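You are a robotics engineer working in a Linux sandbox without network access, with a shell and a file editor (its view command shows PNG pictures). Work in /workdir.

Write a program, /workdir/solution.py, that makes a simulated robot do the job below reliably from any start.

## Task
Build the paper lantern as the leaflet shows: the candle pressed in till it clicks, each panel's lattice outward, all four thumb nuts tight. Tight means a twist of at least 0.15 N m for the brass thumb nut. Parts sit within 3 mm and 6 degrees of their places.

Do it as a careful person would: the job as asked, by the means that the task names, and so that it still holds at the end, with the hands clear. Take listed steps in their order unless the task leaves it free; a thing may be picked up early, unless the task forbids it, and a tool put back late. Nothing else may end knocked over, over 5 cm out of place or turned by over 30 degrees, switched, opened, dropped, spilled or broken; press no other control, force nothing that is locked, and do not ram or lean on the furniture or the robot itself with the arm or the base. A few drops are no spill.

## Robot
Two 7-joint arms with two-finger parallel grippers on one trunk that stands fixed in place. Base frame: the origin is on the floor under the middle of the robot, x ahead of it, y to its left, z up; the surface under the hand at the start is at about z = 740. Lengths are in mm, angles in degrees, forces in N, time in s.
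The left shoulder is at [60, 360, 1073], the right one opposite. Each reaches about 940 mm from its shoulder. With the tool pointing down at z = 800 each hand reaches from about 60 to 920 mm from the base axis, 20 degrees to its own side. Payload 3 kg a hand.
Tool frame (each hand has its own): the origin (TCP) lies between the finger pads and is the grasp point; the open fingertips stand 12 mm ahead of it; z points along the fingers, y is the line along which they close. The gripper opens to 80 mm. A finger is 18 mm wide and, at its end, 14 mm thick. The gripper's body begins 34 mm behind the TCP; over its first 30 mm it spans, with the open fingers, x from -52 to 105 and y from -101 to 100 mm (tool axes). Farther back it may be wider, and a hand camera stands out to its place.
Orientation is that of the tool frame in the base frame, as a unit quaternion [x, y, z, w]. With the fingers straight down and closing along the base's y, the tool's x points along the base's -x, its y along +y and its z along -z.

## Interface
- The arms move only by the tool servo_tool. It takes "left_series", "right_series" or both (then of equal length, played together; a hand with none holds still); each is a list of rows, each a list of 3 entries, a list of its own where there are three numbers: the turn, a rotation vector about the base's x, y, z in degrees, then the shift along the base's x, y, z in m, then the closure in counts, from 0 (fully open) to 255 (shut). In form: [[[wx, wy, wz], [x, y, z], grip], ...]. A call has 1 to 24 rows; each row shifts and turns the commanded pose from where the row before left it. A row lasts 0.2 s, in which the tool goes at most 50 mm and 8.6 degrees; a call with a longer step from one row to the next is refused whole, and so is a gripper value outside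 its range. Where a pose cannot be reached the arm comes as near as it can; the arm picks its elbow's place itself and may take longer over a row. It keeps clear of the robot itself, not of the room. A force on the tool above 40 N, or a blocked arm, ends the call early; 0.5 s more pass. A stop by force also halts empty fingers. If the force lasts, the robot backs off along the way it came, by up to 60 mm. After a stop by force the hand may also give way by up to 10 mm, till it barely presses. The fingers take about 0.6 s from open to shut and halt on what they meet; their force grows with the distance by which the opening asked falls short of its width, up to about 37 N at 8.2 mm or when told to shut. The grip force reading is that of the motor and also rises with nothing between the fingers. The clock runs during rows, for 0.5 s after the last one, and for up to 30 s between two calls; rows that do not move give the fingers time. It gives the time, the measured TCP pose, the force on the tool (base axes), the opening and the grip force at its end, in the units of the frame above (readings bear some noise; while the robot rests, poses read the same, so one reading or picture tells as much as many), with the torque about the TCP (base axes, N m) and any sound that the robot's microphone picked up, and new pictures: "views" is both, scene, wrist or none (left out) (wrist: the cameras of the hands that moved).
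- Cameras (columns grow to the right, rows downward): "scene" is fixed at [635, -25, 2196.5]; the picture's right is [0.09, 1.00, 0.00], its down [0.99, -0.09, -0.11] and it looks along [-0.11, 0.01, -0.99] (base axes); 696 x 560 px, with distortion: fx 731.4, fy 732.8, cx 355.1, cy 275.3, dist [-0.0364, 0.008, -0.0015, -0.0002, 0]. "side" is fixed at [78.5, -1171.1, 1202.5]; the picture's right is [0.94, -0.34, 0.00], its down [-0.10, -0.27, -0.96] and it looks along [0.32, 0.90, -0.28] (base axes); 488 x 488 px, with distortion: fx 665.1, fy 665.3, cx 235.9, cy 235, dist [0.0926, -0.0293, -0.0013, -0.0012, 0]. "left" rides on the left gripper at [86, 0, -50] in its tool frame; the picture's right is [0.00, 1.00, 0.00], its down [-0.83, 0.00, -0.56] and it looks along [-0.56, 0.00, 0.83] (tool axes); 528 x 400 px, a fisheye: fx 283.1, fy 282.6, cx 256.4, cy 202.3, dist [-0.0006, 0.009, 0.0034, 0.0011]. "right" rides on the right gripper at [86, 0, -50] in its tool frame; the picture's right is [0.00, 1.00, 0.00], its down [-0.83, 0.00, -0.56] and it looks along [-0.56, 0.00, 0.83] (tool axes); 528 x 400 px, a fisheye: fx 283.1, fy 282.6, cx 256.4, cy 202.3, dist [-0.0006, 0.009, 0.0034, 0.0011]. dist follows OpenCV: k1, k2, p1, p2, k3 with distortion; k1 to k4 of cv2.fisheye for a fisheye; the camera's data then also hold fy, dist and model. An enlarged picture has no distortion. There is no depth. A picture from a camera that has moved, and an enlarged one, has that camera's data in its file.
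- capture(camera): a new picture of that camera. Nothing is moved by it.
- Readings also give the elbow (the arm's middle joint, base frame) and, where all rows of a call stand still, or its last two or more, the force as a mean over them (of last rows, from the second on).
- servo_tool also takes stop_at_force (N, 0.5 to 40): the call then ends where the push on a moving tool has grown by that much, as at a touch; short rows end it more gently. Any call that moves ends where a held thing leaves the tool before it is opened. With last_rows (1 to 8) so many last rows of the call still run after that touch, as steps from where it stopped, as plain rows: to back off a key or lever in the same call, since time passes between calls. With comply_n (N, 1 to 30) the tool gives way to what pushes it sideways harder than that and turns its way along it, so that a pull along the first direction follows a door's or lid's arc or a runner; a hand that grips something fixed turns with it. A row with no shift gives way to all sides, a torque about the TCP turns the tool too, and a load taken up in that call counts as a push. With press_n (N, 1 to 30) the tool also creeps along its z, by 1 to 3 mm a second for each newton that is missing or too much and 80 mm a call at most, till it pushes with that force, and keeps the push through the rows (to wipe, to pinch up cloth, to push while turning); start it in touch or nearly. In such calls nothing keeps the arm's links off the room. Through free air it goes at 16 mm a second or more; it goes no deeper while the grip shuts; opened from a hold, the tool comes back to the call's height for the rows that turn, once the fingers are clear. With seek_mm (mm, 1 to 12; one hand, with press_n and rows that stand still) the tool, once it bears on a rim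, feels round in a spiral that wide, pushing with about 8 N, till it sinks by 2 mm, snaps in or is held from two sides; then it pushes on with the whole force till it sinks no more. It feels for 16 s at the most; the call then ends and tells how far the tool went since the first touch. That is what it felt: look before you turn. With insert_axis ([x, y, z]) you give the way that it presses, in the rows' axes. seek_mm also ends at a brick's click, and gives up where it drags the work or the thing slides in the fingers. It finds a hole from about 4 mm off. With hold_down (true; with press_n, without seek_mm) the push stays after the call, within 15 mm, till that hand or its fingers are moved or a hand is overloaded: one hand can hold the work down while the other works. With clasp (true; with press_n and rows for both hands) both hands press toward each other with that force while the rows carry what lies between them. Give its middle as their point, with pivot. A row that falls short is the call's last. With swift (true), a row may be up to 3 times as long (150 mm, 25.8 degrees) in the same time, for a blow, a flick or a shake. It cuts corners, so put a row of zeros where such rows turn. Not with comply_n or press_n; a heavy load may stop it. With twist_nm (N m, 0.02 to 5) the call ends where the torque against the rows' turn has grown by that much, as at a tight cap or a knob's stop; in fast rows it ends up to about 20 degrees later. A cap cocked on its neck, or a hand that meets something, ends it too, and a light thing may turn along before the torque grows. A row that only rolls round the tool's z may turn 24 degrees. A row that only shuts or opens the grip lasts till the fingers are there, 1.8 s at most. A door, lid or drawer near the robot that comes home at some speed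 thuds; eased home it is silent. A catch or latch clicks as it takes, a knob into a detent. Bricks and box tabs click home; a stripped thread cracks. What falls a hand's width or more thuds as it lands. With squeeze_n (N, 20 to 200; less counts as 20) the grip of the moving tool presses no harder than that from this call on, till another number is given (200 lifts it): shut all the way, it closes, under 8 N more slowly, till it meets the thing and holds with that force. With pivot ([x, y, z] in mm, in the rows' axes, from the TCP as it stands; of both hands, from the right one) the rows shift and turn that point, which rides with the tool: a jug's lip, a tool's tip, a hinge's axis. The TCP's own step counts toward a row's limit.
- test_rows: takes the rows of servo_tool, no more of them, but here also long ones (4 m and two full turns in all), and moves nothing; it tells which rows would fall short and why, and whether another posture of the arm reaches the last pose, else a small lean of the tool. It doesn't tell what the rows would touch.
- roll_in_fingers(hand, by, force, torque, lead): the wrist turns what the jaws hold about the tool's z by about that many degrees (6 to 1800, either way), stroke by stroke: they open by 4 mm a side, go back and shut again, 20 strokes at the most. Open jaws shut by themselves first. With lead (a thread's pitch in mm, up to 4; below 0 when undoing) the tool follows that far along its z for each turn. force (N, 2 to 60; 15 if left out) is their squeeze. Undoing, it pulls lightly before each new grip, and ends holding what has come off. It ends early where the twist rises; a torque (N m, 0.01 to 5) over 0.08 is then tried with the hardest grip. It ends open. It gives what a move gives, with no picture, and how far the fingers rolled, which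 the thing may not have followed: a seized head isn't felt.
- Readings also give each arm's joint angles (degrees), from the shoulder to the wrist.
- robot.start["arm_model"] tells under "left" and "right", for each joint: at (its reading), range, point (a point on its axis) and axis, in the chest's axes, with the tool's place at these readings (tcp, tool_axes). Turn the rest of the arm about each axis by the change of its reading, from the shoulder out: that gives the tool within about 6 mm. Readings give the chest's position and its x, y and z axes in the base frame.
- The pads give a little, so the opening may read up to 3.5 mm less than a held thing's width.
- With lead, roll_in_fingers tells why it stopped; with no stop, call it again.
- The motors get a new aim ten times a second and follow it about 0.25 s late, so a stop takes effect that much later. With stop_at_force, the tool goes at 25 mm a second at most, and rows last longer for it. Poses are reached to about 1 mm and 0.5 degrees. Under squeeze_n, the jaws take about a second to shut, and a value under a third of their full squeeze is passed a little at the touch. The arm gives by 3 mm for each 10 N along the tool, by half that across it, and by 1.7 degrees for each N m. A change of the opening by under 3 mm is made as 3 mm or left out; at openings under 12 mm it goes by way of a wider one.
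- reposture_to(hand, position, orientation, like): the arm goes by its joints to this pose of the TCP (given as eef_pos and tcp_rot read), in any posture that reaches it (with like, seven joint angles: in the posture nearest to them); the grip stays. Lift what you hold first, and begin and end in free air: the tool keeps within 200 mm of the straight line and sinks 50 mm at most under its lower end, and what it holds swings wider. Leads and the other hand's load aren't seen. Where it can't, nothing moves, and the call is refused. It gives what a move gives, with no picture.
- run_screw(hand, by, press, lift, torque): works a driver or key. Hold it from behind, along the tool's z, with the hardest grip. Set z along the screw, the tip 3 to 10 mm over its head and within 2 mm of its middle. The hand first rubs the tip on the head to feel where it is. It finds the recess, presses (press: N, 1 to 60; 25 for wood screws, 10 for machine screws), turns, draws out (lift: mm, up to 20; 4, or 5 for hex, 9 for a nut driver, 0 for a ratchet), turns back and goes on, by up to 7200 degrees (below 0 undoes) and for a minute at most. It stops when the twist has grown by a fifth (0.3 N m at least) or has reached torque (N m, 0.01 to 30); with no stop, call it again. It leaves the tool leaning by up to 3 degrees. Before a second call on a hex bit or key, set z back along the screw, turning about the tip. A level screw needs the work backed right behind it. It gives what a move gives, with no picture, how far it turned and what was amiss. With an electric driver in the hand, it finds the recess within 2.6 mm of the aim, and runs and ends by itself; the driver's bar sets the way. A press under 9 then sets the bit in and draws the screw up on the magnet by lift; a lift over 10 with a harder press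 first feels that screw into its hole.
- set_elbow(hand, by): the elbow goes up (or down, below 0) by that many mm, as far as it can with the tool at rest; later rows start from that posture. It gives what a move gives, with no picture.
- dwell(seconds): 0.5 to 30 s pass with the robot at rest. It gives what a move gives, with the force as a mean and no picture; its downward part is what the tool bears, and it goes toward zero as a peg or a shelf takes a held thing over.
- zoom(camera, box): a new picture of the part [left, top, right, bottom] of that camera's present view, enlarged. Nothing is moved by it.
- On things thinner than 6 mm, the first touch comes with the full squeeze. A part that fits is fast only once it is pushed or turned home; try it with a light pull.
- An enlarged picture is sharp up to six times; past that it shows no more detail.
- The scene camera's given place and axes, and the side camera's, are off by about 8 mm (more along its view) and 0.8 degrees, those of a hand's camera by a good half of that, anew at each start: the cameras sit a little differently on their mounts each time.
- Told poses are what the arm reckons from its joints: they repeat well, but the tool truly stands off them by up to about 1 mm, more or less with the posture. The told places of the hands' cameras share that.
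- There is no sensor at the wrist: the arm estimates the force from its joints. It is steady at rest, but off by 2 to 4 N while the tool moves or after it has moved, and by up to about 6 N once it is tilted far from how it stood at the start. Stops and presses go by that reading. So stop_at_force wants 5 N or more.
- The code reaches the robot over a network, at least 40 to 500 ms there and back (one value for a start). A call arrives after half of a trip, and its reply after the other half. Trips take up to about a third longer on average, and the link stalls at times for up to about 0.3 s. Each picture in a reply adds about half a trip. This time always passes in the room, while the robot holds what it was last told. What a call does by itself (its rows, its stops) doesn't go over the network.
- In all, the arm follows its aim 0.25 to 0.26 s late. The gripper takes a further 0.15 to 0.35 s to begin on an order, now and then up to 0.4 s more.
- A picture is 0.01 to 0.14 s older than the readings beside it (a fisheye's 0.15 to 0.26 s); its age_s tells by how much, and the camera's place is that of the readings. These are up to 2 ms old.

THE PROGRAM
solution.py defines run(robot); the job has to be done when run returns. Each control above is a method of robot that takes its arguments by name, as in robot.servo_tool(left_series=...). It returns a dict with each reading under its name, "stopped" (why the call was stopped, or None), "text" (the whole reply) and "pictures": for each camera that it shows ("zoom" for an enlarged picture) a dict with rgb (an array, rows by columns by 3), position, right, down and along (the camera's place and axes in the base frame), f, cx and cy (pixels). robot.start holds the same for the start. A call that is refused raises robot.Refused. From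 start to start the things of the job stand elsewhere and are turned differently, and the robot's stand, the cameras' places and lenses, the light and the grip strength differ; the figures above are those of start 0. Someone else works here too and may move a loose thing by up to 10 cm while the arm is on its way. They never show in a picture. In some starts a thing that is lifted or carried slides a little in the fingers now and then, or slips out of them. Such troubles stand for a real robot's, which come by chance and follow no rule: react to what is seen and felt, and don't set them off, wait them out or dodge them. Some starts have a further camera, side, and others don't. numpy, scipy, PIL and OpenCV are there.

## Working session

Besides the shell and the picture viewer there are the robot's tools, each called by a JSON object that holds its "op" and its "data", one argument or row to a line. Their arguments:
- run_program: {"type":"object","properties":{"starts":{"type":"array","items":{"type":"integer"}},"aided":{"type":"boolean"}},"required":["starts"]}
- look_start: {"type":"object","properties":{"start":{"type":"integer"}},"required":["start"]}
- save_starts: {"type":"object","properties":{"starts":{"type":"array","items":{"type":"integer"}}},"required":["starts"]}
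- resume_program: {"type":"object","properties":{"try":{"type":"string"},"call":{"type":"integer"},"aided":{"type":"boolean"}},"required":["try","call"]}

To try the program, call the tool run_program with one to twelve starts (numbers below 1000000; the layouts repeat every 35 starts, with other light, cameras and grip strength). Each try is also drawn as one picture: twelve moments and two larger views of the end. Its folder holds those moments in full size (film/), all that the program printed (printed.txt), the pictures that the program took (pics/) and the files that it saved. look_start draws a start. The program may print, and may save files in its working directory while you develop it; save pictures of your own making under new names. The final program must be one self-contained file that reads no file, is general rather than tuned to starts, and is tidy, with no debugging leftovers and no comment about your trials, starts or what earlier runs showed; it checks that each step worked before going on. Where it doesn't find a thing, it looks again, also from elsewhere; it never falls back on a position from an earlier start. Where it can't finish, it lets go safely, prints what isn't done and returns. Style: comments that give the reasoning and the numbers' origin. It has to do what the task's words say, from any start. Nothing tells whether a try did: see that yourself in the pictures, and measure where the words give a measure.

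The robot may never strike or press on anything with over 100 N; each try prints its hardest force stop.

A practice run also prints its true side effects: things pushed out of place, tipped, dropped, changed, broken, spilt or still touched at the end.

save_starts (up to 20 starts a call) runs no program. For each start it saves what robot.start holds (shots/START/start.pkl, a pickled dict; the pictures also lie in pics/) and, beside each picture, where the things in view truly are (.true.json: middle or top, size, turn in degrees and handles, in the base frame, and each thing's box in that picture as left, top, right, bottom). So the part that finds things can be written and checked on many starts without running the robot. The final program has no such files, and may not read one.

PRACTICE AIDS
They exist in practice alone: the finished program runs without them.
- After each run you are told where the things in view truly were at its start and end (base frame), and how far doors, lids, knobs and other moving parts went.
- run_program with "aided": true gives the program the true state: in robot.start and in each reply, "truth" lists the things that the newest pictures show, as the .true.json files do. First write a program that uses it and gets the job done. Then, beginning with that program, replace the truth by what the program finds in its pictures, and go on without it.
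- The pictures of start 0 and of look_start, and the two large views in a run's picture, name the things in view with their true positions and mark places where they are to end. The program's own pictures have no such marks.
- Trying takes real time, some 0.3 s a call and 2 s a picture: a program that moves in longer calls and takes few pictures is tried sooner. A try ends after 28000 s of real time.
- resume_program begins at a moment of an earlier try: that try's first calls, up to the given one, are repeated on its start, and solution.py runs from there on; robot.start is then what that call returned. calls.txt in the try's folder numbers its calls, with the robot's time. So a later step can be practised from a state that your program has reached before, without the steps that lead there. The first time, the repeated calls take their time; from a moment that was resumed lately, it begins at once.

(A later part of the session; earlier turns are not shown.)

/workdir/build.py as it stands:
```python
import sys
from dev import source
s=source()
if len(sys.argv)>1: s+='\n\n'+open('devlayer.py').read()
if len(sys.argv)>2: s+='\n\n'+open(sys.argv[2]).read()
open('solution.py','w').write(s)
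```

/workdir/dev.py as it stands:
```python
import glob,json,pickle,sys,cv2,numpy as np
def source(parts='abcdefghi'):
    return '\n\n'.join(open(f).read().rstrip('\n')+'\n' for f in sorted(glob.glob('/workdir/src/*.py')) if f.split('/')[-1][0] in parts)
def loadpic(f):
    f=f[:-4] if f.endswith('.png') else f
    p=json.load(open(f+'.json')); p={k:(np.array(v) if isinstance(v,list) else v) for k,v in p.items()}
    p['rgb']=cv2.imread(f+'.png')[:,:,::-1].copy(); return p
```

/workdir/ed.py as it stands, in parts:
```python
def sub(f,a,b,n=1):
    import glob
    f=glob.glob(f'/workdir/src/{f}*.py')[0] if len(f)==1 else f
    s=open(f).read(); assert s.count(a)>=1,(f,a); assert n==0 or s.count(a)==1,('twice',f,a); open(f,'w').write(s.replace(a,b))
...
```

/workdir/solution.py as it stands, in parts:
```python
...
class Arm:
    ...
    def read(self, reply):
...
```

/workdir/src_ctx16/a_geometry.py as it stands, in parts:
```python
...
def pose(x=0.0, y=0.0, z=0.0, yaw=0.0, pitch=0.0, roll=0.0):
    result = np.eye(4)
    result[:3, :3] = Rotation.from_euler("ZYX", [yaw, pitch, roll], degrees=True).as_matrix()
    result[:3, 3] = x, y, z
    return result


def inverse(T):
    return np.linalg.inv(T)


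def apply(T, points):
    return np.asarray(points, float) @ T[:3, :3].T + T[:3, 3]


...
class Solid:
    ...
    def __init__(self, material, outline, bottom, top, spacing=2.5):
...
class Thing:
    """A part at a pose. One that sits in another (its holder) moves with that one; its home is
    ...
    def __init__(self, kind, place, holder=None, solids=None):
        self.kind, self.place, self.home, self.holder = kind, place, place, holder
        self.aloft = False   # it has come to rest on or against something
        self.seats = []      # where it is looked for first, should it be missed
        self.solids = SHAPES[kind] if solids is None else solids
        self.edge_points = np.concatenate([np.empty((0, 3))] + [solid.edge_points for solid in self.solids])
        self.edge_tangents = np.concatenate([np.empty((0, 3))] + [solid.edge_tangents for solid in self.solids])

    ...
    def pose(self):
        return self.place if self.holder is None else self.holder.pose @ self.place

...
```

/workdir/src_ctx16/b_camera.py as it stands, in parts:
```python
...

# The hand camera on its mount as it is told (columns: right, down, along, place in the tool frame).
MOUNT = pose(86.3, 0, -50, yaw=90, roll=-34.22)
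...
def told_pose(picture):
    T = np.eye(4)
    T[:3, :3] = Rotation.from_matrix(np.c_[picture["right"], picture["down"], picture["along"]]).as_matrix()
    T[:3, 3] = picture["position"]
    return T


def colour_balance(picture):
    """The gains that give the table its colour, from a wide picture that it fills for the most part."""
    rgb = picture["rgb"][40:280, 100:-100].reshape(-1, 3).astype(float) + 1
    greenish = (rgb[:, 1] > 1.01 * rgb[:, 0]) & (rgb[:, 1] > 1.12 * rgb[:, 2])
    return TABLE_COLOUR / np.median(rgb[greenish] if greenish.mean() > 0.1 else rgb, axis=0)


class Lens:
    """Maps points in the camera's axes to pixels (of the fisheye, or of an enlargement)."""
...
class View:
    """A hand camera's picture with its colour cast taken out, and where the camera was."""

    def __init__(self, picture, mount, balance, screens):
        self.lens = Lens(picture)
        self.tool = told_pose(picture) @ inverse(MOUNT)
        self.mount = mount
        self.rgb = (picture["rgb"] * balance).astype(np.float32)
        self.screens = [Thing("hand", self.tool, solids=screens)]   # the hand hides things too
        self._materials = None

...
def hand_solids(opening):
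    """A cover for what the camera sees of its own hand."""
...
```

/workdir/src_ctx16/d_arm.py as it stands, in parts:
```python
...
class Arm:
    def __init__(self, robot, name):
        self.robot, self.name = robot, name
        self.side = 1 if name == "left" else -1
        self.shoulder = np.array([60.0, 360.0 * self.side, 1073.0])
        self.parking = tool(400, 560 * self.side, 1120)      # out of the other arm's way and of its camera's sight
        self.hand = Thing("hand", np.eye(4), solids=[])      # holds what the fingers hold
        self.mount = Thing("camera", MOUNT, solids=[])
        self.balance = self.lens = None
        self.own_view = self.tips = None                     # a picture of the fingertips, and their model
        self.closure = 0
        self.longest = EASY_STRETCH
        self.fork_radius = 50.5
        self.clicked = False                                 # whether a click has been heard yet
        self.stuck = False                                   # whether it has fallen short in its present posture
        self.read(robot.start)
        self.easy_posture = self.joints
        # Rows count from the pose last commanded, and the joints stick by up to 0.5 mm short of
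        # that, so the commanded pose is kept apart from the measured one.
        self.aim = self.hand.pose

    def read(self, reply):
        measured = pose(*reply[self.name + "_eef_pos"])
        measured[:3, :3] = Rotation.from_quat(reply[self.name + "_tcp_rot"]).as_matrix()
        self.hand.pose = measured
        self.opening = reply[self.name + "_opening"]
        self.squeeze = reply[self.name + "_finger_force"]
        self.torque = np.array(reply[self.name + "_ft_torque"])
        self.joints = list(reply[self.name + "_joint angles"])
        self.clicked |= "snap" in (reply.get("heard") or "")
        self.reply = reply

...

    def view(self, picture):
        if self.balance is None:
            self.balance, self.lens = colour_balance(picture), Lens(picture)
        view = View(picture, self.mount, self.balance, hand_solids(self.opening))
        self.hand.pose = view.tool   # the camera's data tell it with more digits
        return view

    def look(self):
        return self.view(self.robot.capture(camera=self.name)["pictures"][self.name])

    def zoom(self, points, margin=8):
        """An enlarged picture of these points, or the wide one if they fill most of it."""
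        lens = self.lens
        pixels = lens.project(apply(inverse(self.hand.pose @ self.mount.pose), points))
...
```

```bash
cd /workdir && cat > e30.py <<'EOF'
from ed import *
sub('b','''# The hand camera on its mount as it is told (columns: right, down, along, place in the tool frame).''',
'''# The hand camera on its mount as it is meant to sit (columns: right, down, along, place in the tool frame).''')
sub('b','''    def __init__(self, picture, mount, balance, screens):
        self.lens = Lens(picture)
        self.tool = told_pose(picture) @ inverse(MOUNT)
''','''    def __init__(self, picture, told_mount, mount, balance, screens):
        self.lens = Lens(picture)
        self.tool = told_pose(picture) @ inverse(told_mount)
''')
sub('d','''        self.mount = Thing("camera", MOUNT, solids=[])
        self.balance = self.lens = None
''','''        self.mount = Thing("camera", MOUNT, solids=[])       # where the camera truly sits
        self.told_mount = MOUNT                              # and where the robot takes it to sit
        self.bias = np.zeros(3)                              # from the readings to the camera's data
        self.balance = self.lens = None
''')
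sub('d','''        measured = pose(*reply[self.name + "_eef_pos"])
''','''        measured = pose(*self.bias + reply[self.name + "_eef_pos"])
''')
sub('d','''    def view(self, picture):
        if self.balance is None:
            self.balance, self.lens = colour_balance(picture), Lens(picture)
        view = View(picture, self.mount, self.balance, hand_solids(self.opening))
        self.hand.pose = view.tool   # the camera's data tell it with more digits
        return view
''','''    def view(self, picture):
        """The readings and the camera's data differ on the tool's place by a steady 0.6 mm or so, and
        by 0.3 at random. More than 1.4 comes from the mount. Parts are measured by the camera's
        data, so the readings are brought in line with these."""
        if self.balance is None:
            self.balance, self.lens = colour_balance(picture), Lens(picture)
            offset = apply(inverse(self.hand.pose @ MOUNT), np.array(picture["position"]))
            self.told_mount = MOUNT @ pose(*offset * (np.abs(offset) > 1.4))
        view = View(picture, self.told_mount, self.mount, self.balance, hand_solids(self.opening))
        self.bias[:2] += 0.2 * (view.tool - self.hand.pose)[:2, 3].clip(-1, 1)
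        self.hand.pose = view.tool
        return view
''')
EOF
python3 e30.py && grep -n "View(" src/*.py && sed -n 1,60p src/a_geometry.py && sed -n 420,660p src/g_job.py
```

```text
src/d_arm.py:249:        view = View(picture, self.told_mount, self.mount, self.balance, hand_solids(self.opening))
"""Builds the paper lantern: candle, four posts, four panels, top frame, four thumb nuts.

The program keeps a model of every part (a few convex solids each). The hand cameras find the
parts by matching that model to their pictures, first coarsely by colour, then by edges. The same
model serves to choose grips that the arm can reach and that keep the hand off everything else.
Lengths are in mm, angles in degrees, forces in N; a pose is a 4 x 4 matrix.
"""
from contextlib import contextmanager, suppress
from functools import partial
from itertools import islice, product, takewhile

import cv2
import numpy as np
from scipy import ndimage
from scipy.spatial.distance import cdist
from scipy.spatial.transform import Rotation

# ---------------------------------------------------------------------------------------------
# Poses
# ---------------------------------------------------------------------------------------------


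def pose(x=0.0, y=0.0, z=0.0, yaw=0.0, pitch=0.0, roll=0.0):
    result = np.eye(4)
    result[:3, :3] = Rotation.from_euler("ZYX", [yaw, pitch, roll], degrees=True).as_matrix()
    result[:3, 3] = x, y, z
    return result


def inverse(T):
    return np.linalg.inv(T)


def apply(T, points):
    return np.asarray(points, float) @ T[:3, :3].T + T[:3, 3]


def raised(T, height):
    return pose(z=height) @ T


def turned(T, yaw):
    """About the vertical through its own origin."""
    return pose(*T[:3, 3], yaw) @ pose(*-T[:3, 3]) @ T


def yaw_of(T):
    return np.degrees(np.arctan2(T[1, 0], T[0, 0]))


def tilt_of(T):
    return np.degrees(np.arccos(np.clip(T[2, 2], -1, 1)))


def turn_between(start, end):
    """The rotation vector (degrees, base axes) that turns one pose into the other."""
    return Rotation.from_matrix(end[:3, :3] @ start[:3, :3].T).as_rotvec(degrees=True)


def distance(a, b):
                except Setback as setback:
                    self.check_hold(arm)
                    print("Setback:", setback)
                    self.rise_clear(arm)
                    if isinstance(setback, Regrip) and goal is not self.origin:
                        break
                    continue
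                if done and goal is seat:
                    return
                if done:
                    self.release(arm, thing, goal)
                    raise Misfit(f"the {thing.kind} doesn't go into its place")
        raise GiveUp(f"the {thing.kind} goes neither into its place nor back")

    def release(self, arm, thing, seat):
        thing.sit(seat)
        arm.open_to(self.grip.opening)
        self.rise(arm, HOVER[thing.kind])

    def rise_clear(self, arm):
        """Straight up, till the hand and what it holds are over everything."""
        load = self.load(arm)
        lowest = arm.aim[2, 3] - 35 if load is None else load.corners()[:, 2].min()
        if lowest < CLEAR_HEIGHT - 5:
            self.rise(arm, CLEAR_HEIGHT - lowest)

    def rise(self, arm, height):
        arm.travel([arm.pulled_in(T) for T in line(arm.aim, raised(arm.aim, height), 15)])

    def carry(self, things, choices, seats):
        arm, thing, seat = self.take(things, choices, seats)
        self.put(arm, thing, seat)
        self.release(arm, thing, seat)
        return arm, thing, seat

    # ---- Making room

    def clearance(self, without):
        """From each cell to the table's edge or to the nearest clutter, low thing and tall thing."""
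        gaps = {True: [], False: []}
        for thing in self.others(without):
            gaps[bool(thing.corners()[:, 2].max() > TABLE + 50)].append(self.gap_to(thing))
        far = [np.full(GRID.shape[:2], 999.0)]
        return (ndimage.distance_transform_edt(self.table) * CELL,
                np.min(gaps[False] + far, 0), np.min(gaps[True] + far, 0))

    def free_spots(self, arm, thing):
        """Places on the table in easy reach and clear of the work spot, with their costs, from near to far."""
        edge, low, tall = self.clearance(thing)
        size = np.linalg.norm(np.ptp(thing.corners()[:, :2], axis=0)) / 2
        reach = np.linalg.norm(GRID - arm.shoulder[:2], axis=-1)
        fine = ((np.minimum(edge, low) > max(70, size + 15)) & (tall > 110) & (reach > 380) & (reach < 640)
                & ~cells_near(self.work_spot[:2, 3], 240))
        costs = np.where(fine, np.linalg.norm(GRID - thing.pose[:2, 3], axis=-1) / 300 + 60 / (1 + low) + 200 / (1 + tall), np.inf)
        while costs.min() < np.inf:
            cell = np.unravel_index(costs.argmin(), costs.shape)
            yield pose(*GRID[cell], TABLE), costs[cell]
            costs[cells_near(GRID[cell], 70)] = np.inf

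    def free_seats(self, arm, thing, next_grips):
        """Places where one of these grips has room; a fallen part is to lie there as it does now."""
        obstacles, seats = self.obstacles(thing), []
        rests = [pose(pitch=90) @ pose(yaw=yaw) for yaw in (0, 90, 180, 270)] + RESTING[thing.kind] * (thing.kind != "post")
        model = Thing(thing.kind, max(rests, key=lambda T: T[2, :3] @ thing.pose[2, :3]))
        model.settle()
        rest = pose(*-model.middle()[:2], -TABLE) @ model.place
        for spot, cost in self.free_spots(arm, thing):
            yaw = arm.heading(spot) + (yaw_of(thing.pose) - arm.heading(thing.pose) if tilt_of(rest) == 0 else 0)
            places = [spot @ pose(yaw=yaw + turn) @ rest for turn in (-90, 0, 90, 180)]
            seats += [Seat(place, cost=cost) for place in places
                      if any(column_room(arm, place @ grip.place, grip.opening, obstacles) > 1.5 for grip in next_grips)]
            if len(seats) >= (16 if tilt_of(rest) == 0 else 6):
                break
        return seats

    def tilted_seats(self, arm, thing):
        return [TiltedSeat(spot @ tool(0, 0, 0, arm.heading(spot) + turn, lean), cost=cost)
                for spot, cost in islice(self.free_spots(arm, thing), 5) for turn in range(0, 360, 45) for lean in TIPPING]

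    @contextmanager
    def at_full_stretch(self):
        """What is out of easy reach is fetched with the arm all but straight."""
        for arm in self.arms:
            arm.longest = FULL_STRETCH
        try:
            yield
        finally:
            for arm in self.arms:
                arm.longest = EASY_STRETCH

    def move_aside(self, things, next_grips=None):
        """Takes one of these parts, which all lie alike, to where it can be taken with one of these
        grips, or else with one for fitting it."""
        thing = things[0]
        fallen = thing.kind == "nut" and tilt_of(thing.pose) > 45
        choices = grips_as_it_lies(thing, both_ways(15, 30)) if fallen else ANY_GRIPS[thing.kind]
        seats = partial(self.free_seats, next_grips=next_grips or GRIPS[thing.kind])
        try:
            self.carry(things, choices, seats)
        except NoWay:
            with self.at_full_stretch():
                self.carry(things, with_off_centre(choices), seats)

    def tip_up(self, nut):
        """Turns a fallen nut by most of a quarter turn toward upright, and lets it drop the rest.
        One on its side has to be taken from its closed end for that."""
        choices = [grip for grip in grips_as_it_lies(nut, TIPPING) if tilt_of(nut.pose) > 135 or grip.place[2, 2] < 0]
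        try:
            self.carry([nut], choices, self.tilted_seats)
            self.miss(nut)
        except NoWay:
            self.move_aside([nut], choices)

    def access(self, thing):
        """The most room that any grip on the candle or a nut will have when its turn comes."""
        staying = ("post stand", "panel stand") + (("post", "panel", "frame") if thing.kind == "candle" else ())
        obstacles = self.surfaces([other for other in self.things if other.kind in staying])
        arm = self.nearest_arm(thing.pose)
        with self.at_full_stretch():
            return max(column_room(arm, thing.pose @ grip.start, grip.opening, obstacles)
                       for grip in with_off_centre(ANY_GRIPS[thing.kind]))

    def rake(self, nut, post):
        """A nut far off beside something tall leaves the hand no room to lean. It is drawn 50 mm nearer
        with a post, whose slant of 40 degrees keeps it from tipping. The post's tip stays 3 mm over
        the table, and is 34 mm from the nut's middle when they meet."""
        heading, around, seats = self.nearest_arm(nut.pose).heading(nut.pose), self.obstacles(nut), []
        for turn in both_ways(12, 24, 36):
            track = pose(*nut.pose[:2, 3], TABLE, heading + turn)
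            gap = cdist([apply(track, (x, 0, 0))[:2] for x in range(-50, 45, 5)], around[:, :2]).min() - 16
            seats += [Seat(track @ pose(44, 0, 7, pitch=-40) @ pose(z=TENON, yaw=yaw), cost=15 / (1 + gap))
                      for yaw in (0, 90, 180, 270) if gap > 0]
        arm, _, seat = self.take([post], GRIPS["post"], lambda *_: seats)
        self.go(arm, raised(seat.pose @ inverse(post.place), 44))
        self.gauge_load(arm, post)
        start, shift = seat.pose @ inverse(post.place), 60 * unit(seat.pose[:3, 2] * (1, 1, 0))
        arm.steer_to(raised(start, 25), post.place[:3, 3], 1.2)
        self.miss(nut)
        if arm.sink_to(start, 6) < 4:
            obstacles, stroke = self.obstacles(post), line(arm.aim, pose(*shift) @ arm.aim, 5)
            arm.follow(list(takewhile(lambda T: room(arm, T, arm.opening, obstacles) > 0, stroke)), stop_at_force=12)
        self.check_hold(arm)
        self.rise_clear(arm)
        self.put(arm, post, self.origin)
        self.release(arm, post, self.origin)

    def make_way(self):
        """Where the post stand keeps the hands off a small part, it is slid aside by one of its
        posts: just once, and by less than the 50 mm that it may end out of place."""
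        stand, = self.of_kind("post stand")
        cramped = [thing for thing in self.of_kind("candle") + self.of_kind("nut")
                   if distance(thing.pose, stand.pose) < 220 and self.access(thing) < 2]
        start, neighbours, best = stand.pose, self.obstacles(stand), (2, None)
        for shift in [start[:3, :2] @ step for step in ((40, 0), (-40, 0), (0, 40), (0, -40))] if cramped else []:
            stand.pose = pose(*shift) @ start
            merit = min([load_room(stand, stand.pose, neighbours)] + [self.access(thing) for thing in cramped])
            best = max(best, (merit, shift), key=lambda entry: entry[0])
        stand.pose = start
        if best[1] is not None and distance(start, stand.home) < 10:
            self.drag(stand, best[1])
        self.way_made = True

    def drag(self, holder, shift):
        """Slides a stand or the lantern over the table by a post or the frame. Held on its trailing
        side it cannot tip over, and a post that is pushed with a pad's face cannot tip in the fingers."""
        options, around = [], self.obstacles(holder)
        for handle in [thing for thing in self.group(holder) if thing.kind in ("post", "frame")]:
            obstacles = self.obstacles(handle)
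            for arm, grip in product(self.arms, GRIPS[handle.kind]):
                start = handle.pose @ grip.place
                least = (column_room(arm, start, grip.opening, obstacles)
                         and column_room(arm, pose(*shift) @ start, grip.opening, around))
                ahead, facing = unit(shift) @ (start - holder.pose)[:3, 3], abs(unit(shift) @ start[:3, 1])
                if least and (ahead < -20 or facing > 0.9):
                    options.append((grip.cost + 5 / (1 + least) + ahead / 60 - 4 * facing
                                    + abs(arm.wrist_turn(start) + 40) / 200, arm, handle, grip))
        if not options:
            raise NoWay(f"no grip slides the {holder.kind} aside")
        _, arm, handle, grip = min(options, key=lambda option: option[0])
        self.use(arm).open_to(grip.opening)
        self.go(arm, arm.pulled_in(raised(handle.pose @ grip.place, HOVER[handle.kind])))
        if not self.measure([arm.zoom(handle.corners(), 14)], handle):
            self.find_again(arm, holder)
            raise Setback(f"the {holder.kind} has been moved")
        self.grasp(arm, handle, grip)
        start = arm.hand.pose
        arm.move(pose(*shift) @ arm.aim, 4, stop_at_force=15)
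        holder.pose = pose(*(arm.hand.pose - start)[:2, 3]) @ holder.pose
        arm.open_to(grip.opening)
        self.rise(arm, HOVER[handle.kind])
        self.find_again(arm, holder)

    def draw_lantern_off(self, thing):
        """Away from a part that has fallen so near to it that the hand has no room, as far as it is free to go."""
        obstacles = self.surfaces([other for other in self.others(self.base) if other is not thing])
        edge, points = ndimage.distance_transform_edt(self.table) * CELL, apply(thing.pose, thing.edge_points)
        near = load_room(self.base, self.base.pose, points)
        options = []
        for heading in range(0, 360, 15) if near < 130 else []:
            for length in range(10, 150, 10):
                shift = pose(yaw=heading)[:3, 0] * length
                place = pose(*shift) @ self.base.pose
                gain = load_room(self.base, place, points) - near
                farther = distance(place, pose(*thing.middle())) > distance(self.base.pose, pose(*thing.middle()))
                if not (farther and gain >= 0 and load_room(self.base, place, obstacles) > 4
                        and edge[cell_at(place[:3, 3])] > 95 and place[0, 3] > 340):
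                    break
                options += [(gain - length / 5, shift)] * int(gain > 40)
        for _, shift in sorted(options, key=lambda option: -option[0])[:8]:
            with suppress(NoWay):
                self.drag(self.base, shift)
                self.miss(thing)
                return
        raise NoWay(f"the {thing.kind} lies where no hand gets at it")

    def choose_work_spot(self, stuck):
        """Where both arms reach all corners of the lantern with upright tools and the hands have
        room beside the stands, near the base and with few small parts in the way. stuck: those
        that can't be moved yet."""
        gaps = [ndimage.distance_transform_edt(self.table) * CELL - 115, GRID[..., 0] - 420]
        gaps += [650 - np.linalg.norm(GRID - arm.shoulder[:2], axis=-1) for arm in self.arms]
        gaps += [self.gap_to(thing) - 170 for thing in self.things if thing.kind in ("post stand", "panel stand", "frame")]
        for nut in self.of_kind("nut"):   # to fetch a far one, the forearm has to lie low
            arm = self.nearest_arm(nut.pose)
            if distance(nut.pose, pose(*arm.shoulder)) > 840:
                gaps.append(np.abs((GRID - arm.shoulder[:2]) @ (arm.outward(nut.pose)[::-1] * [1, -1])) - 200)
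        merit = np.minimum(np.min(gaps, 0), 10) - np.linalg.norm(GRID - self.base.pose[:2, 3], axis=-1) / 50
        for thing in self.of_kind("nut") + self.of_kind("candle"):
            gap = self.gap_to(thing)
            merit -= (gap < 120) * (1000 if thing in stuck else 8) + (gap < 170) * 8
        spot = pose(*GRID[np.unravel_index(merit.argmax(), merit.shape)], TABLE)
        # The last joint lacks a sixth of a full turn. With the base square to the arm that brings
        # the panels, that gap falls between two sides of the lantern.
        heading = self.nearest_arm(self.of_kind("panel stand")[0].pose).heading(spot)
        yaw = yaw_of(self.base.pose)
        return spot @ pose(yaw=yaw + (heading - yaw + 45) % 90 - 45)
```

```bash
cd /workdir && sed -n 1,330p src/i_lantern.py
```

```text
# ---------------------------------------------------------------------------------------------
# The leaflet's steps
# ---------------------------------------------------------------------------------------------

CANDLE_SEAT = 32.5   # the cup's floor, over the table
FRAME_SEAT = BASE_TOP + POST_LENGTH
NUT_SEAT = FRAME_SEAT + FRAME_THICKNESS
TIGHT = 0.15         # N m, as the task asks
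ROLLED_TIGHT = 0.25  # where rolling is to stop


class Detour(Exception):
    """A part has been moved or turned to where it can be taken; the step begins anew."""


class Lantern(Scooper):
    def __init__(self, robot):
        super().__init__(robot)
        self.fitted, self.strokes_left = [], 4

    def loose(self, kind):
        return [thing for thing in self.of_kind(kind) if thing not in self.fitted]

    def fit_part(self, things, places):
        """Takes one of these parts to a vacant place; gives the arm, which still holds it, the part and its seat."""
        kind = things[0].kind
        try:
            arm, thing, seat = self.take(things, GRIPS[kind], self.vacant(kind, places, self.base))
        except NoWay:
            self.rearrange(things)
            raise Detour from None
        try:
            self.put(arm, thing, seat)
        except Misfit:
            for post in self.posts_at(seat) if kind != "nut" else []:
                self.straighten(post)
            raise
        return arm, thing, seat

    def straighten(self, post):
        """A post that has been pushed aside can stay wedged in its socket, at a lean of 3 to 5 degrees.
        Fingers that shut on its stud, one way and then across, bring it upright."""
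        post.settle()
        arm = self.use(self.nearest_arm(post.pose))
        arm.open_to(40)
        on_stud = [post.pose @ tool(0, 0, POST_LENGTH + 16, yaw) for yaw in (0, 90, 180, 270)]
        for target in sorted(on_stud, key=lambda T: abs(arm.wrist_turn(T) + 45))[:2]:
            self.go(arm, raised(target, 35))
            arm.steer_to(raised(target, 22), tolerance=0.6)
            arm.sink_to(target, 6)
            arm.open_to(0)
            arm.open_to(40)
            self.rise(arm, 35)

    def rearrange(self, things):
        """Brings one of these parts a step nearer to where and how it can be taken for fitting."""
        kind = things[0].kind
        upright = [thing for thing in things if tilt_of(thing.pose) < 45]
        if (self.count("post") and distance(self.base.pose, self.work_spot) > 40
                and all(thing.holder or distance(thing.pose, self.work_spot) > 190 for thing in things)):
            self.drag(self.base, (self.work_spot - self.base.pose)[:3, 3])
        elif kind in ("post", "panel"):
            for thing in things:   # how they lean is measured anew on the next approach
                thing.settle()
            self.carry(things, GRIPS[kind], lambda arm, thing: [   # nearer to the robot, more grips reach
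                seat for seat in self.spare_seats(arm, thing) if seat.pose[0, 3] < thing.pose[0, 3] - 15])
        else:
            try:
                if kind == "nut" and not upright:
                    self.tip_up(things[0])
                else:
                    self.move_aside(upright or things[:1])
            except NoWay:
                self.draw_lantern_off((upright or things)[0])

    def finish(self, arm, thing, seat):
        """Lets go. A picture, from here or else from another side, then has to show the part in its
        seat, well within the task's 3 mm and 6 degrees. A nut goes where its stud leans."""
        self.release(arm, thing, seat)
        for turn in (None, -60, 40):
            if turn == 40:   # the lantern may have been shifted
                self.find_again(arm, self.base)
            if turn is not None:
                self.go(arm, arm.lookout(thing.middle(), turn, 1020, 120))
            if (self.inspect(arm, thing) and distance(thing.pose, seat.pose) < (5 if thing.kind == "nut" else 2.5)
                    and np.linalg.norm(turn_between(thing.pose, seat.pose)) < 5):
                self.fitted.append(thing)
                return
        self.miss(thing)
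        raise Setback(f"the {thing.kind} is not seen in its place")

    def clear_work_spot(self, kinds, radius):
        """Moves such parts away that lie this near to it; gives one that can't be moved, if any."""
        for thing in self.things:
            if thing.kind in kinds and distance(thing.pose, self.work_spot) < radius + 20 * (thing.kind == "candle"):
                try:
                    self.move_aside([thing])
                except NoWay:
                    return thing
        return None

    def place_base(self):
        """The base is carried to where there is room to build on it."""
        stuck = []
        while not stuck or stuck[-1] is not None:
            self.work_spot = self.choose_work_spot(stuck)
            stuck.append(self.clear_work_spot(("nut", "candle"), 125))
            if stuck[-1] in stuck[:-1]:
                raise Setback("there is no room for the lantern")
        arm, *_ = self.carry([self.base], GRIPS["base"], lambda arm, thing: [Seat(self.work_spot)])
        if not self.inspect(arm, self.base):
            self.find_again(arm, self.base)
        for arm in sorted(self.arms, key=lambda other: other is not arm):
            self.calibrate(self.use(arm))
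        self.fitted.append(self.base)
        self.clear_work_spot(("nut",), 175)   # beside the finished lantern the hand would have no room

    def fit_candle(self):
        candle, = self.of_kind("candle")
        if tilt_of(candle.pose) > 45:
            arm = self.use(self.nearest_arm(candle.pose))
            # From right over its middle both ends are in sight, if the hand leans back; far away,
            # the camera gets there with the hand turned round.
            turns = (0, -90, 80) if distance(candle.pose, pose(*arm.shoulder)) < 700 else (-180, -140, -195)
            turn = self.look_over(arm, candle, wick_turn, [(turn, 975, 0, -15) for turn in turns])
            candle.pose = candle.pose @ pose(z=CANDLE_LENGTH / 2, roll=turn) @ pose(z=-CANDLE_LENGTH / 2)
        if candle.holder is None:
            arm, _, seat = self.fit_part([candle], [pose(z=CANDLE_SEAT, yaw=yaw) for yaw in ALL_ROUND])
            self.release(arm, candle, seat)
        self.press_candle(self.use(self.nearest_arm(candle.pose)), candle)

    def press_candle(self, arm, candle):
        """With the fingertips, which stay apart for the wick, harder each time till it clicks."""
        arm.open_to(10)
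        self.go(arm, arm.lookout(candle.middle(), 0, TABLE + CANDLE_SEAT + CANDLE_LENGTH + 50))
        if not self.inspect(arm, candle):
            self.miss(candle)
            raise Setback("the candle is not seen in its cup")
        if not any(other.clicked for other in self.arms):
            top = apply(candle.pose, (0, 0, CANDLE_LENGTH))
            touch = tool(*top[:2], top[2] + 12, tool_yaw(arm.aim))
            arm.steer_to(raised(touch, 10), tolerance=1)
            for force, slow in ((18, 30), (26, 30), (34, 30), (34, 0)):
                if not arm.clicked:
                    arm.sink_to(raised(touch, -16), force, slow)
            self.rise(arm, 50)
            if not arm.clicked:
                raise Setback("the candle did not click")
        candle.settle()
        self.fitted.append(candle)

    def stand_post_up(self, post):
        try:
            self.carry([post], UPRIGHTING, self.spare_seats)
        except NoWay:
            self.move_aside([post], UPRIGHTING)

    def standing(self, kind, stand_up):
        """The posts or panels that stand ready. One that has fallen is stood up first, as it may lie
        in the way. If it can't be got at, the others go before it, which may make room."""
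        ready = [thing for thing in self.loose(kind) if thing.holder]
        for thing in self.loose(kind):
            if thing not in ready:
                try:
                    stand_up(thing)
                except NoWay:
                    if ready and not thing.aloft:
                        continue
                    self.draw_lantern_off(thing)
                raise Detour
        return ready

    def fit_post(self):
        posts = self.standing("post", self.stand_post_up)
        for nut in self.of_kind("nut") if len(self.loose("post")) == 1 else []:   # with the stand empty, there is most room
            if self.strokes_left and self.access(nut) < 3:
                self.strokes_left -= 1
                with suppress(NoWay):
                    self.rake(nut, *posts)
                    raise Detour
        self.finish(*self.fit_part(posts, SOCKETS))

    def sort_out_panels(self):
        """Sees which face of each panel bears the lattice, from before the stand."""
        stand, *panels = self.group(self.of_kind("panel stand")[0])
        arm = self.use(self.nearest_arm(stand.pose))
        self.go(arm, arm.lookout(stand.middle(), 0, 1050, 240))
        view = arm.zoom(np.concatenate([thing.corners() for thing in panels or [stand]]))
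        seen = self.measure([view], stand)
        # A view is judged with the poses that were measured in it.
        turns = [lattice_turn([view], panel, self.things) if seen else None for panel in panels]
        for panel, turn in zip(panels, turns):
            if turn is None:
                turn = self.look_over(arm, panel, lattice_turn, [(turn, 1020, 200) for turn in (-50, 50, -100)])
            panel.turn_round(turn)
        self.panels_sorted = True

    def fit_panel(self):
        panels = self.standing("panel", self.stand_panel_up)
        if not self.panels_sorted:
            self.sort_out_panels()
        self.finish(*self.fit_part(panels, [pose(yaw=90 * k) @ pose(0, -PITCH, BASE_TOP) for k in range(4)]))

    def fit_frame(self):
        self.finish(*self.fit_part(self.loose("frame"), [pose(z=FRAME_SEAT, yaw=90 * k) for k in range(4)]))

    def fit_nut(self):
        """A nut that has caught its thread is never lifted again: it would pull the post out."""
        if not self.loose("nut"):
            self.overview = self.look_around()
            self.add(Thing("nut", pose(z=TABLE)))
        nut = next((nut for nut in self.loose("nut") if nut.holder is self.base), None)
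        if nut is None:
            places = [pose(PITCH * i, PITCH * j, NUT_SEAT, yaw) for i, j in CORNERS for yaw in (0, 120, 240)]
            arm, nut, seat = self.fit_part(self.loose("nut"), places)
            nut.sit(seat)
        else:
            arm, seat = self.use(self.nearest_arm(nut.pose)), Seat(nut.home, self.base)
            over = tool(*nut.pose[:2, 3], TABLE + NUT_SEAT + 40, arm.heading(nut.pose))
            arm.open_to(40)
            self.go(arm, over)
            arm.sink_to(raised(over, -20), 6)
        self.tighten(arm, nut)
        self.finish(arm, nut, seat)

    def tighten(self, arm, nut):
        """The nut stands five turns over the frame, and the fingers slip a little as they roll it.
        Rolling doesn't feel a nut that is tight already, so the twist is measured whenever it may be."""
        for turns in range(2, 16, 2):
            stopped = arm.roll(720, ROLLED_TIGHT)
            if "nothing" in stopped:
                self.miss(nut)
                raise Lost("the nut has left its stud")
            self.centre_on(arm, nut, max(6.5 - turns, 0))
            if (stopped or turns >= 6) and self.bears_twist(arm, nut):
                return
        raise Setback("the nut doesn't get tight")

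    def centre_on(self, arm, nut, height):
        """The hand drifts as it rolls, may shift the lantern, and may end half a turn round. This
        brings it back over the nut, which should be about that high over the frame, down to where
        the nut will end, and to where the last joint has room for a stroke."""
        frame, = self.of_kind("frame")
        nut.place = raised(pose(*nut.place[:2, 3], NUT_SEAT), height)
        start = self.base.place, nut.place
        unknowns = [(self.base, (1.5, 1.5, 0, 0, 0, 0.3)), (nut, (1, 1, 2, 0, 0, 0))]
        if fit([arm.zoom(nut.corners(), 30)], unknowns, self.things, 5, [nut, frame])[0] < SEEN:
            self.base.place, nut.place = start
        target = tool(*nut.pose[:2, 3], TABLE + NUT_SEAT + 16, arm.heading(nut.pose) + 40 - 45 * arm.side)
        arm.open_to(self.grip.opening)
        arm.travel(arm.across(arm.aim, target, np.zeros(2)))
        arm.steer_to(target, tolerance=0.6)

    def bears_twist(self, arm, nut):
        """Turns the nut on with the hardest grip, under which the pads slip at about 0.3 N m. The
        joints' own friction is taken out by the same turn in the air. A loose nut reads 0.05 N m
        or less; in between, it is tried again."""
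        for count in range(4):
            if count:
                self.centre_on(arm, nut, 0)
            in_air = arm.twist_in_steps(7)
            arm.open_to(0, squeeze_n=200)
            twist = arm.twist_in_steps(11) - in_air
            arm.open_to(self.grip.opening)
            if not 0.06 < twist < TIGHT:
                break
        return twist >= TIGHT

    def build(self):
        self.attempt(self.survey, lambda: self.surveyed, 3)
        self.attempt(self.make_way, lambda: self.way_made, 4)
        for kind, count, step in (("base", 1, self.place_base), ("candle", 1, self.fit_candle),
                                  ("post", 4, self.fit_post), ("panel", 4, self.fit_panel),
                                  ("frame", 1, self.fit_frame), ("nut", 4, self.fit_nut)):
            self.attempt(step, lambda: self.count(kind) == count, 3 * count + 6)

    def count(self, kind):
        return sum(thing.kind == kind for thing in self.fitted)

    def attempt(self, step, done, tries):
        while not done():
            if tries <= 0:
                raise GiveUp("a step failed again and again")
            try:
                self.free_hands()
                step()
            except Detour:
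                tries -= 0.25
            except (Setback, self.robot.Refused) as setback:
                print("Setback:", setback)
                tries -= 1

    def free_hands(self):
        """After a setback: finds what has been dropped, puts back what is held, and rises clear."""
        for arm in self.arms:
            thing = self.load(arm)
            if thing is not None and not self.holds(arm):
                self.miss(thing)
                arm.open_to(self.grip.opening)
            elif thing is not None:
                self.rise_clear(arm)
                self.put(arm, thing, self.origin)
                self.release(arm, thing, self.origin)
            elif arm.closure == 255:
                arm.open_to(min(arm.opening + 14, 80))
            self.rise_clear(arm)
        self.ease_arms()
        for thing in self.missing():
            if not self.look_for(thing):
                raise GiveUp(f"the {thing.kind} that has fallen is not to be seen")
            self.ease_arms()

    def ease_arms(self):
        """While the hands are empty: unwinding an arm takes it high up, and its load with it."""
        for arm in self.arms:
            if arm.wound_up():
                self.park(arm)

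    def let_go(self, arm):
        """What is still held is lowered onto a free patch of the table and left there."""
        thing = self.load(arm)
        if thing is not None and self.holds(arm):
            self.rise_clear(arm)
            edge, low, tall = self.clearance(thing)
            reach = np.linalg.norm(GRID - arm.shoulder[:2], axis=-1)
            merit = np.min([edge, low, tall - 40, reach - 300, 750 - reach], 0)
            self.go(arm, pose(*GRID[np.unravel_index(merit.argmax(), merit.shape)] - thing.middle()[:2]) @ arm.aim)
            arm.sink_to(raised(arm.aim, TABLE - 5 - thing.corners()[:, 2].min()), 6)
            arm.open_to(self.grip.opening)
        if thing is not None:
```

```bash
cd /workdir && sed -i 's/^    for a in ST\[.job.\].arms: log(.mount.,pp(inverse(MOUNT)@a.mount.pose))/    for a in ST["job"].arms: log("mount",pp(inverse(MOUNT)@a.mount.pose),"told",pp(inverse(MOUNT)@a.told_mount),"bias",a.bias)/' devlayer.py && grep -n '"told"' devlayer.py && python3 build.py dev && python3 -c "import ast;ast.parse(open('solution.py').read())"
```

```text
85:    for a in ST["job"].arms: log("mount",pp(inverse(MOUNT)@a.mount.pose),"told",pp(inverse(MOUNT)@a.told_mount),"bias",a.bias)
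```

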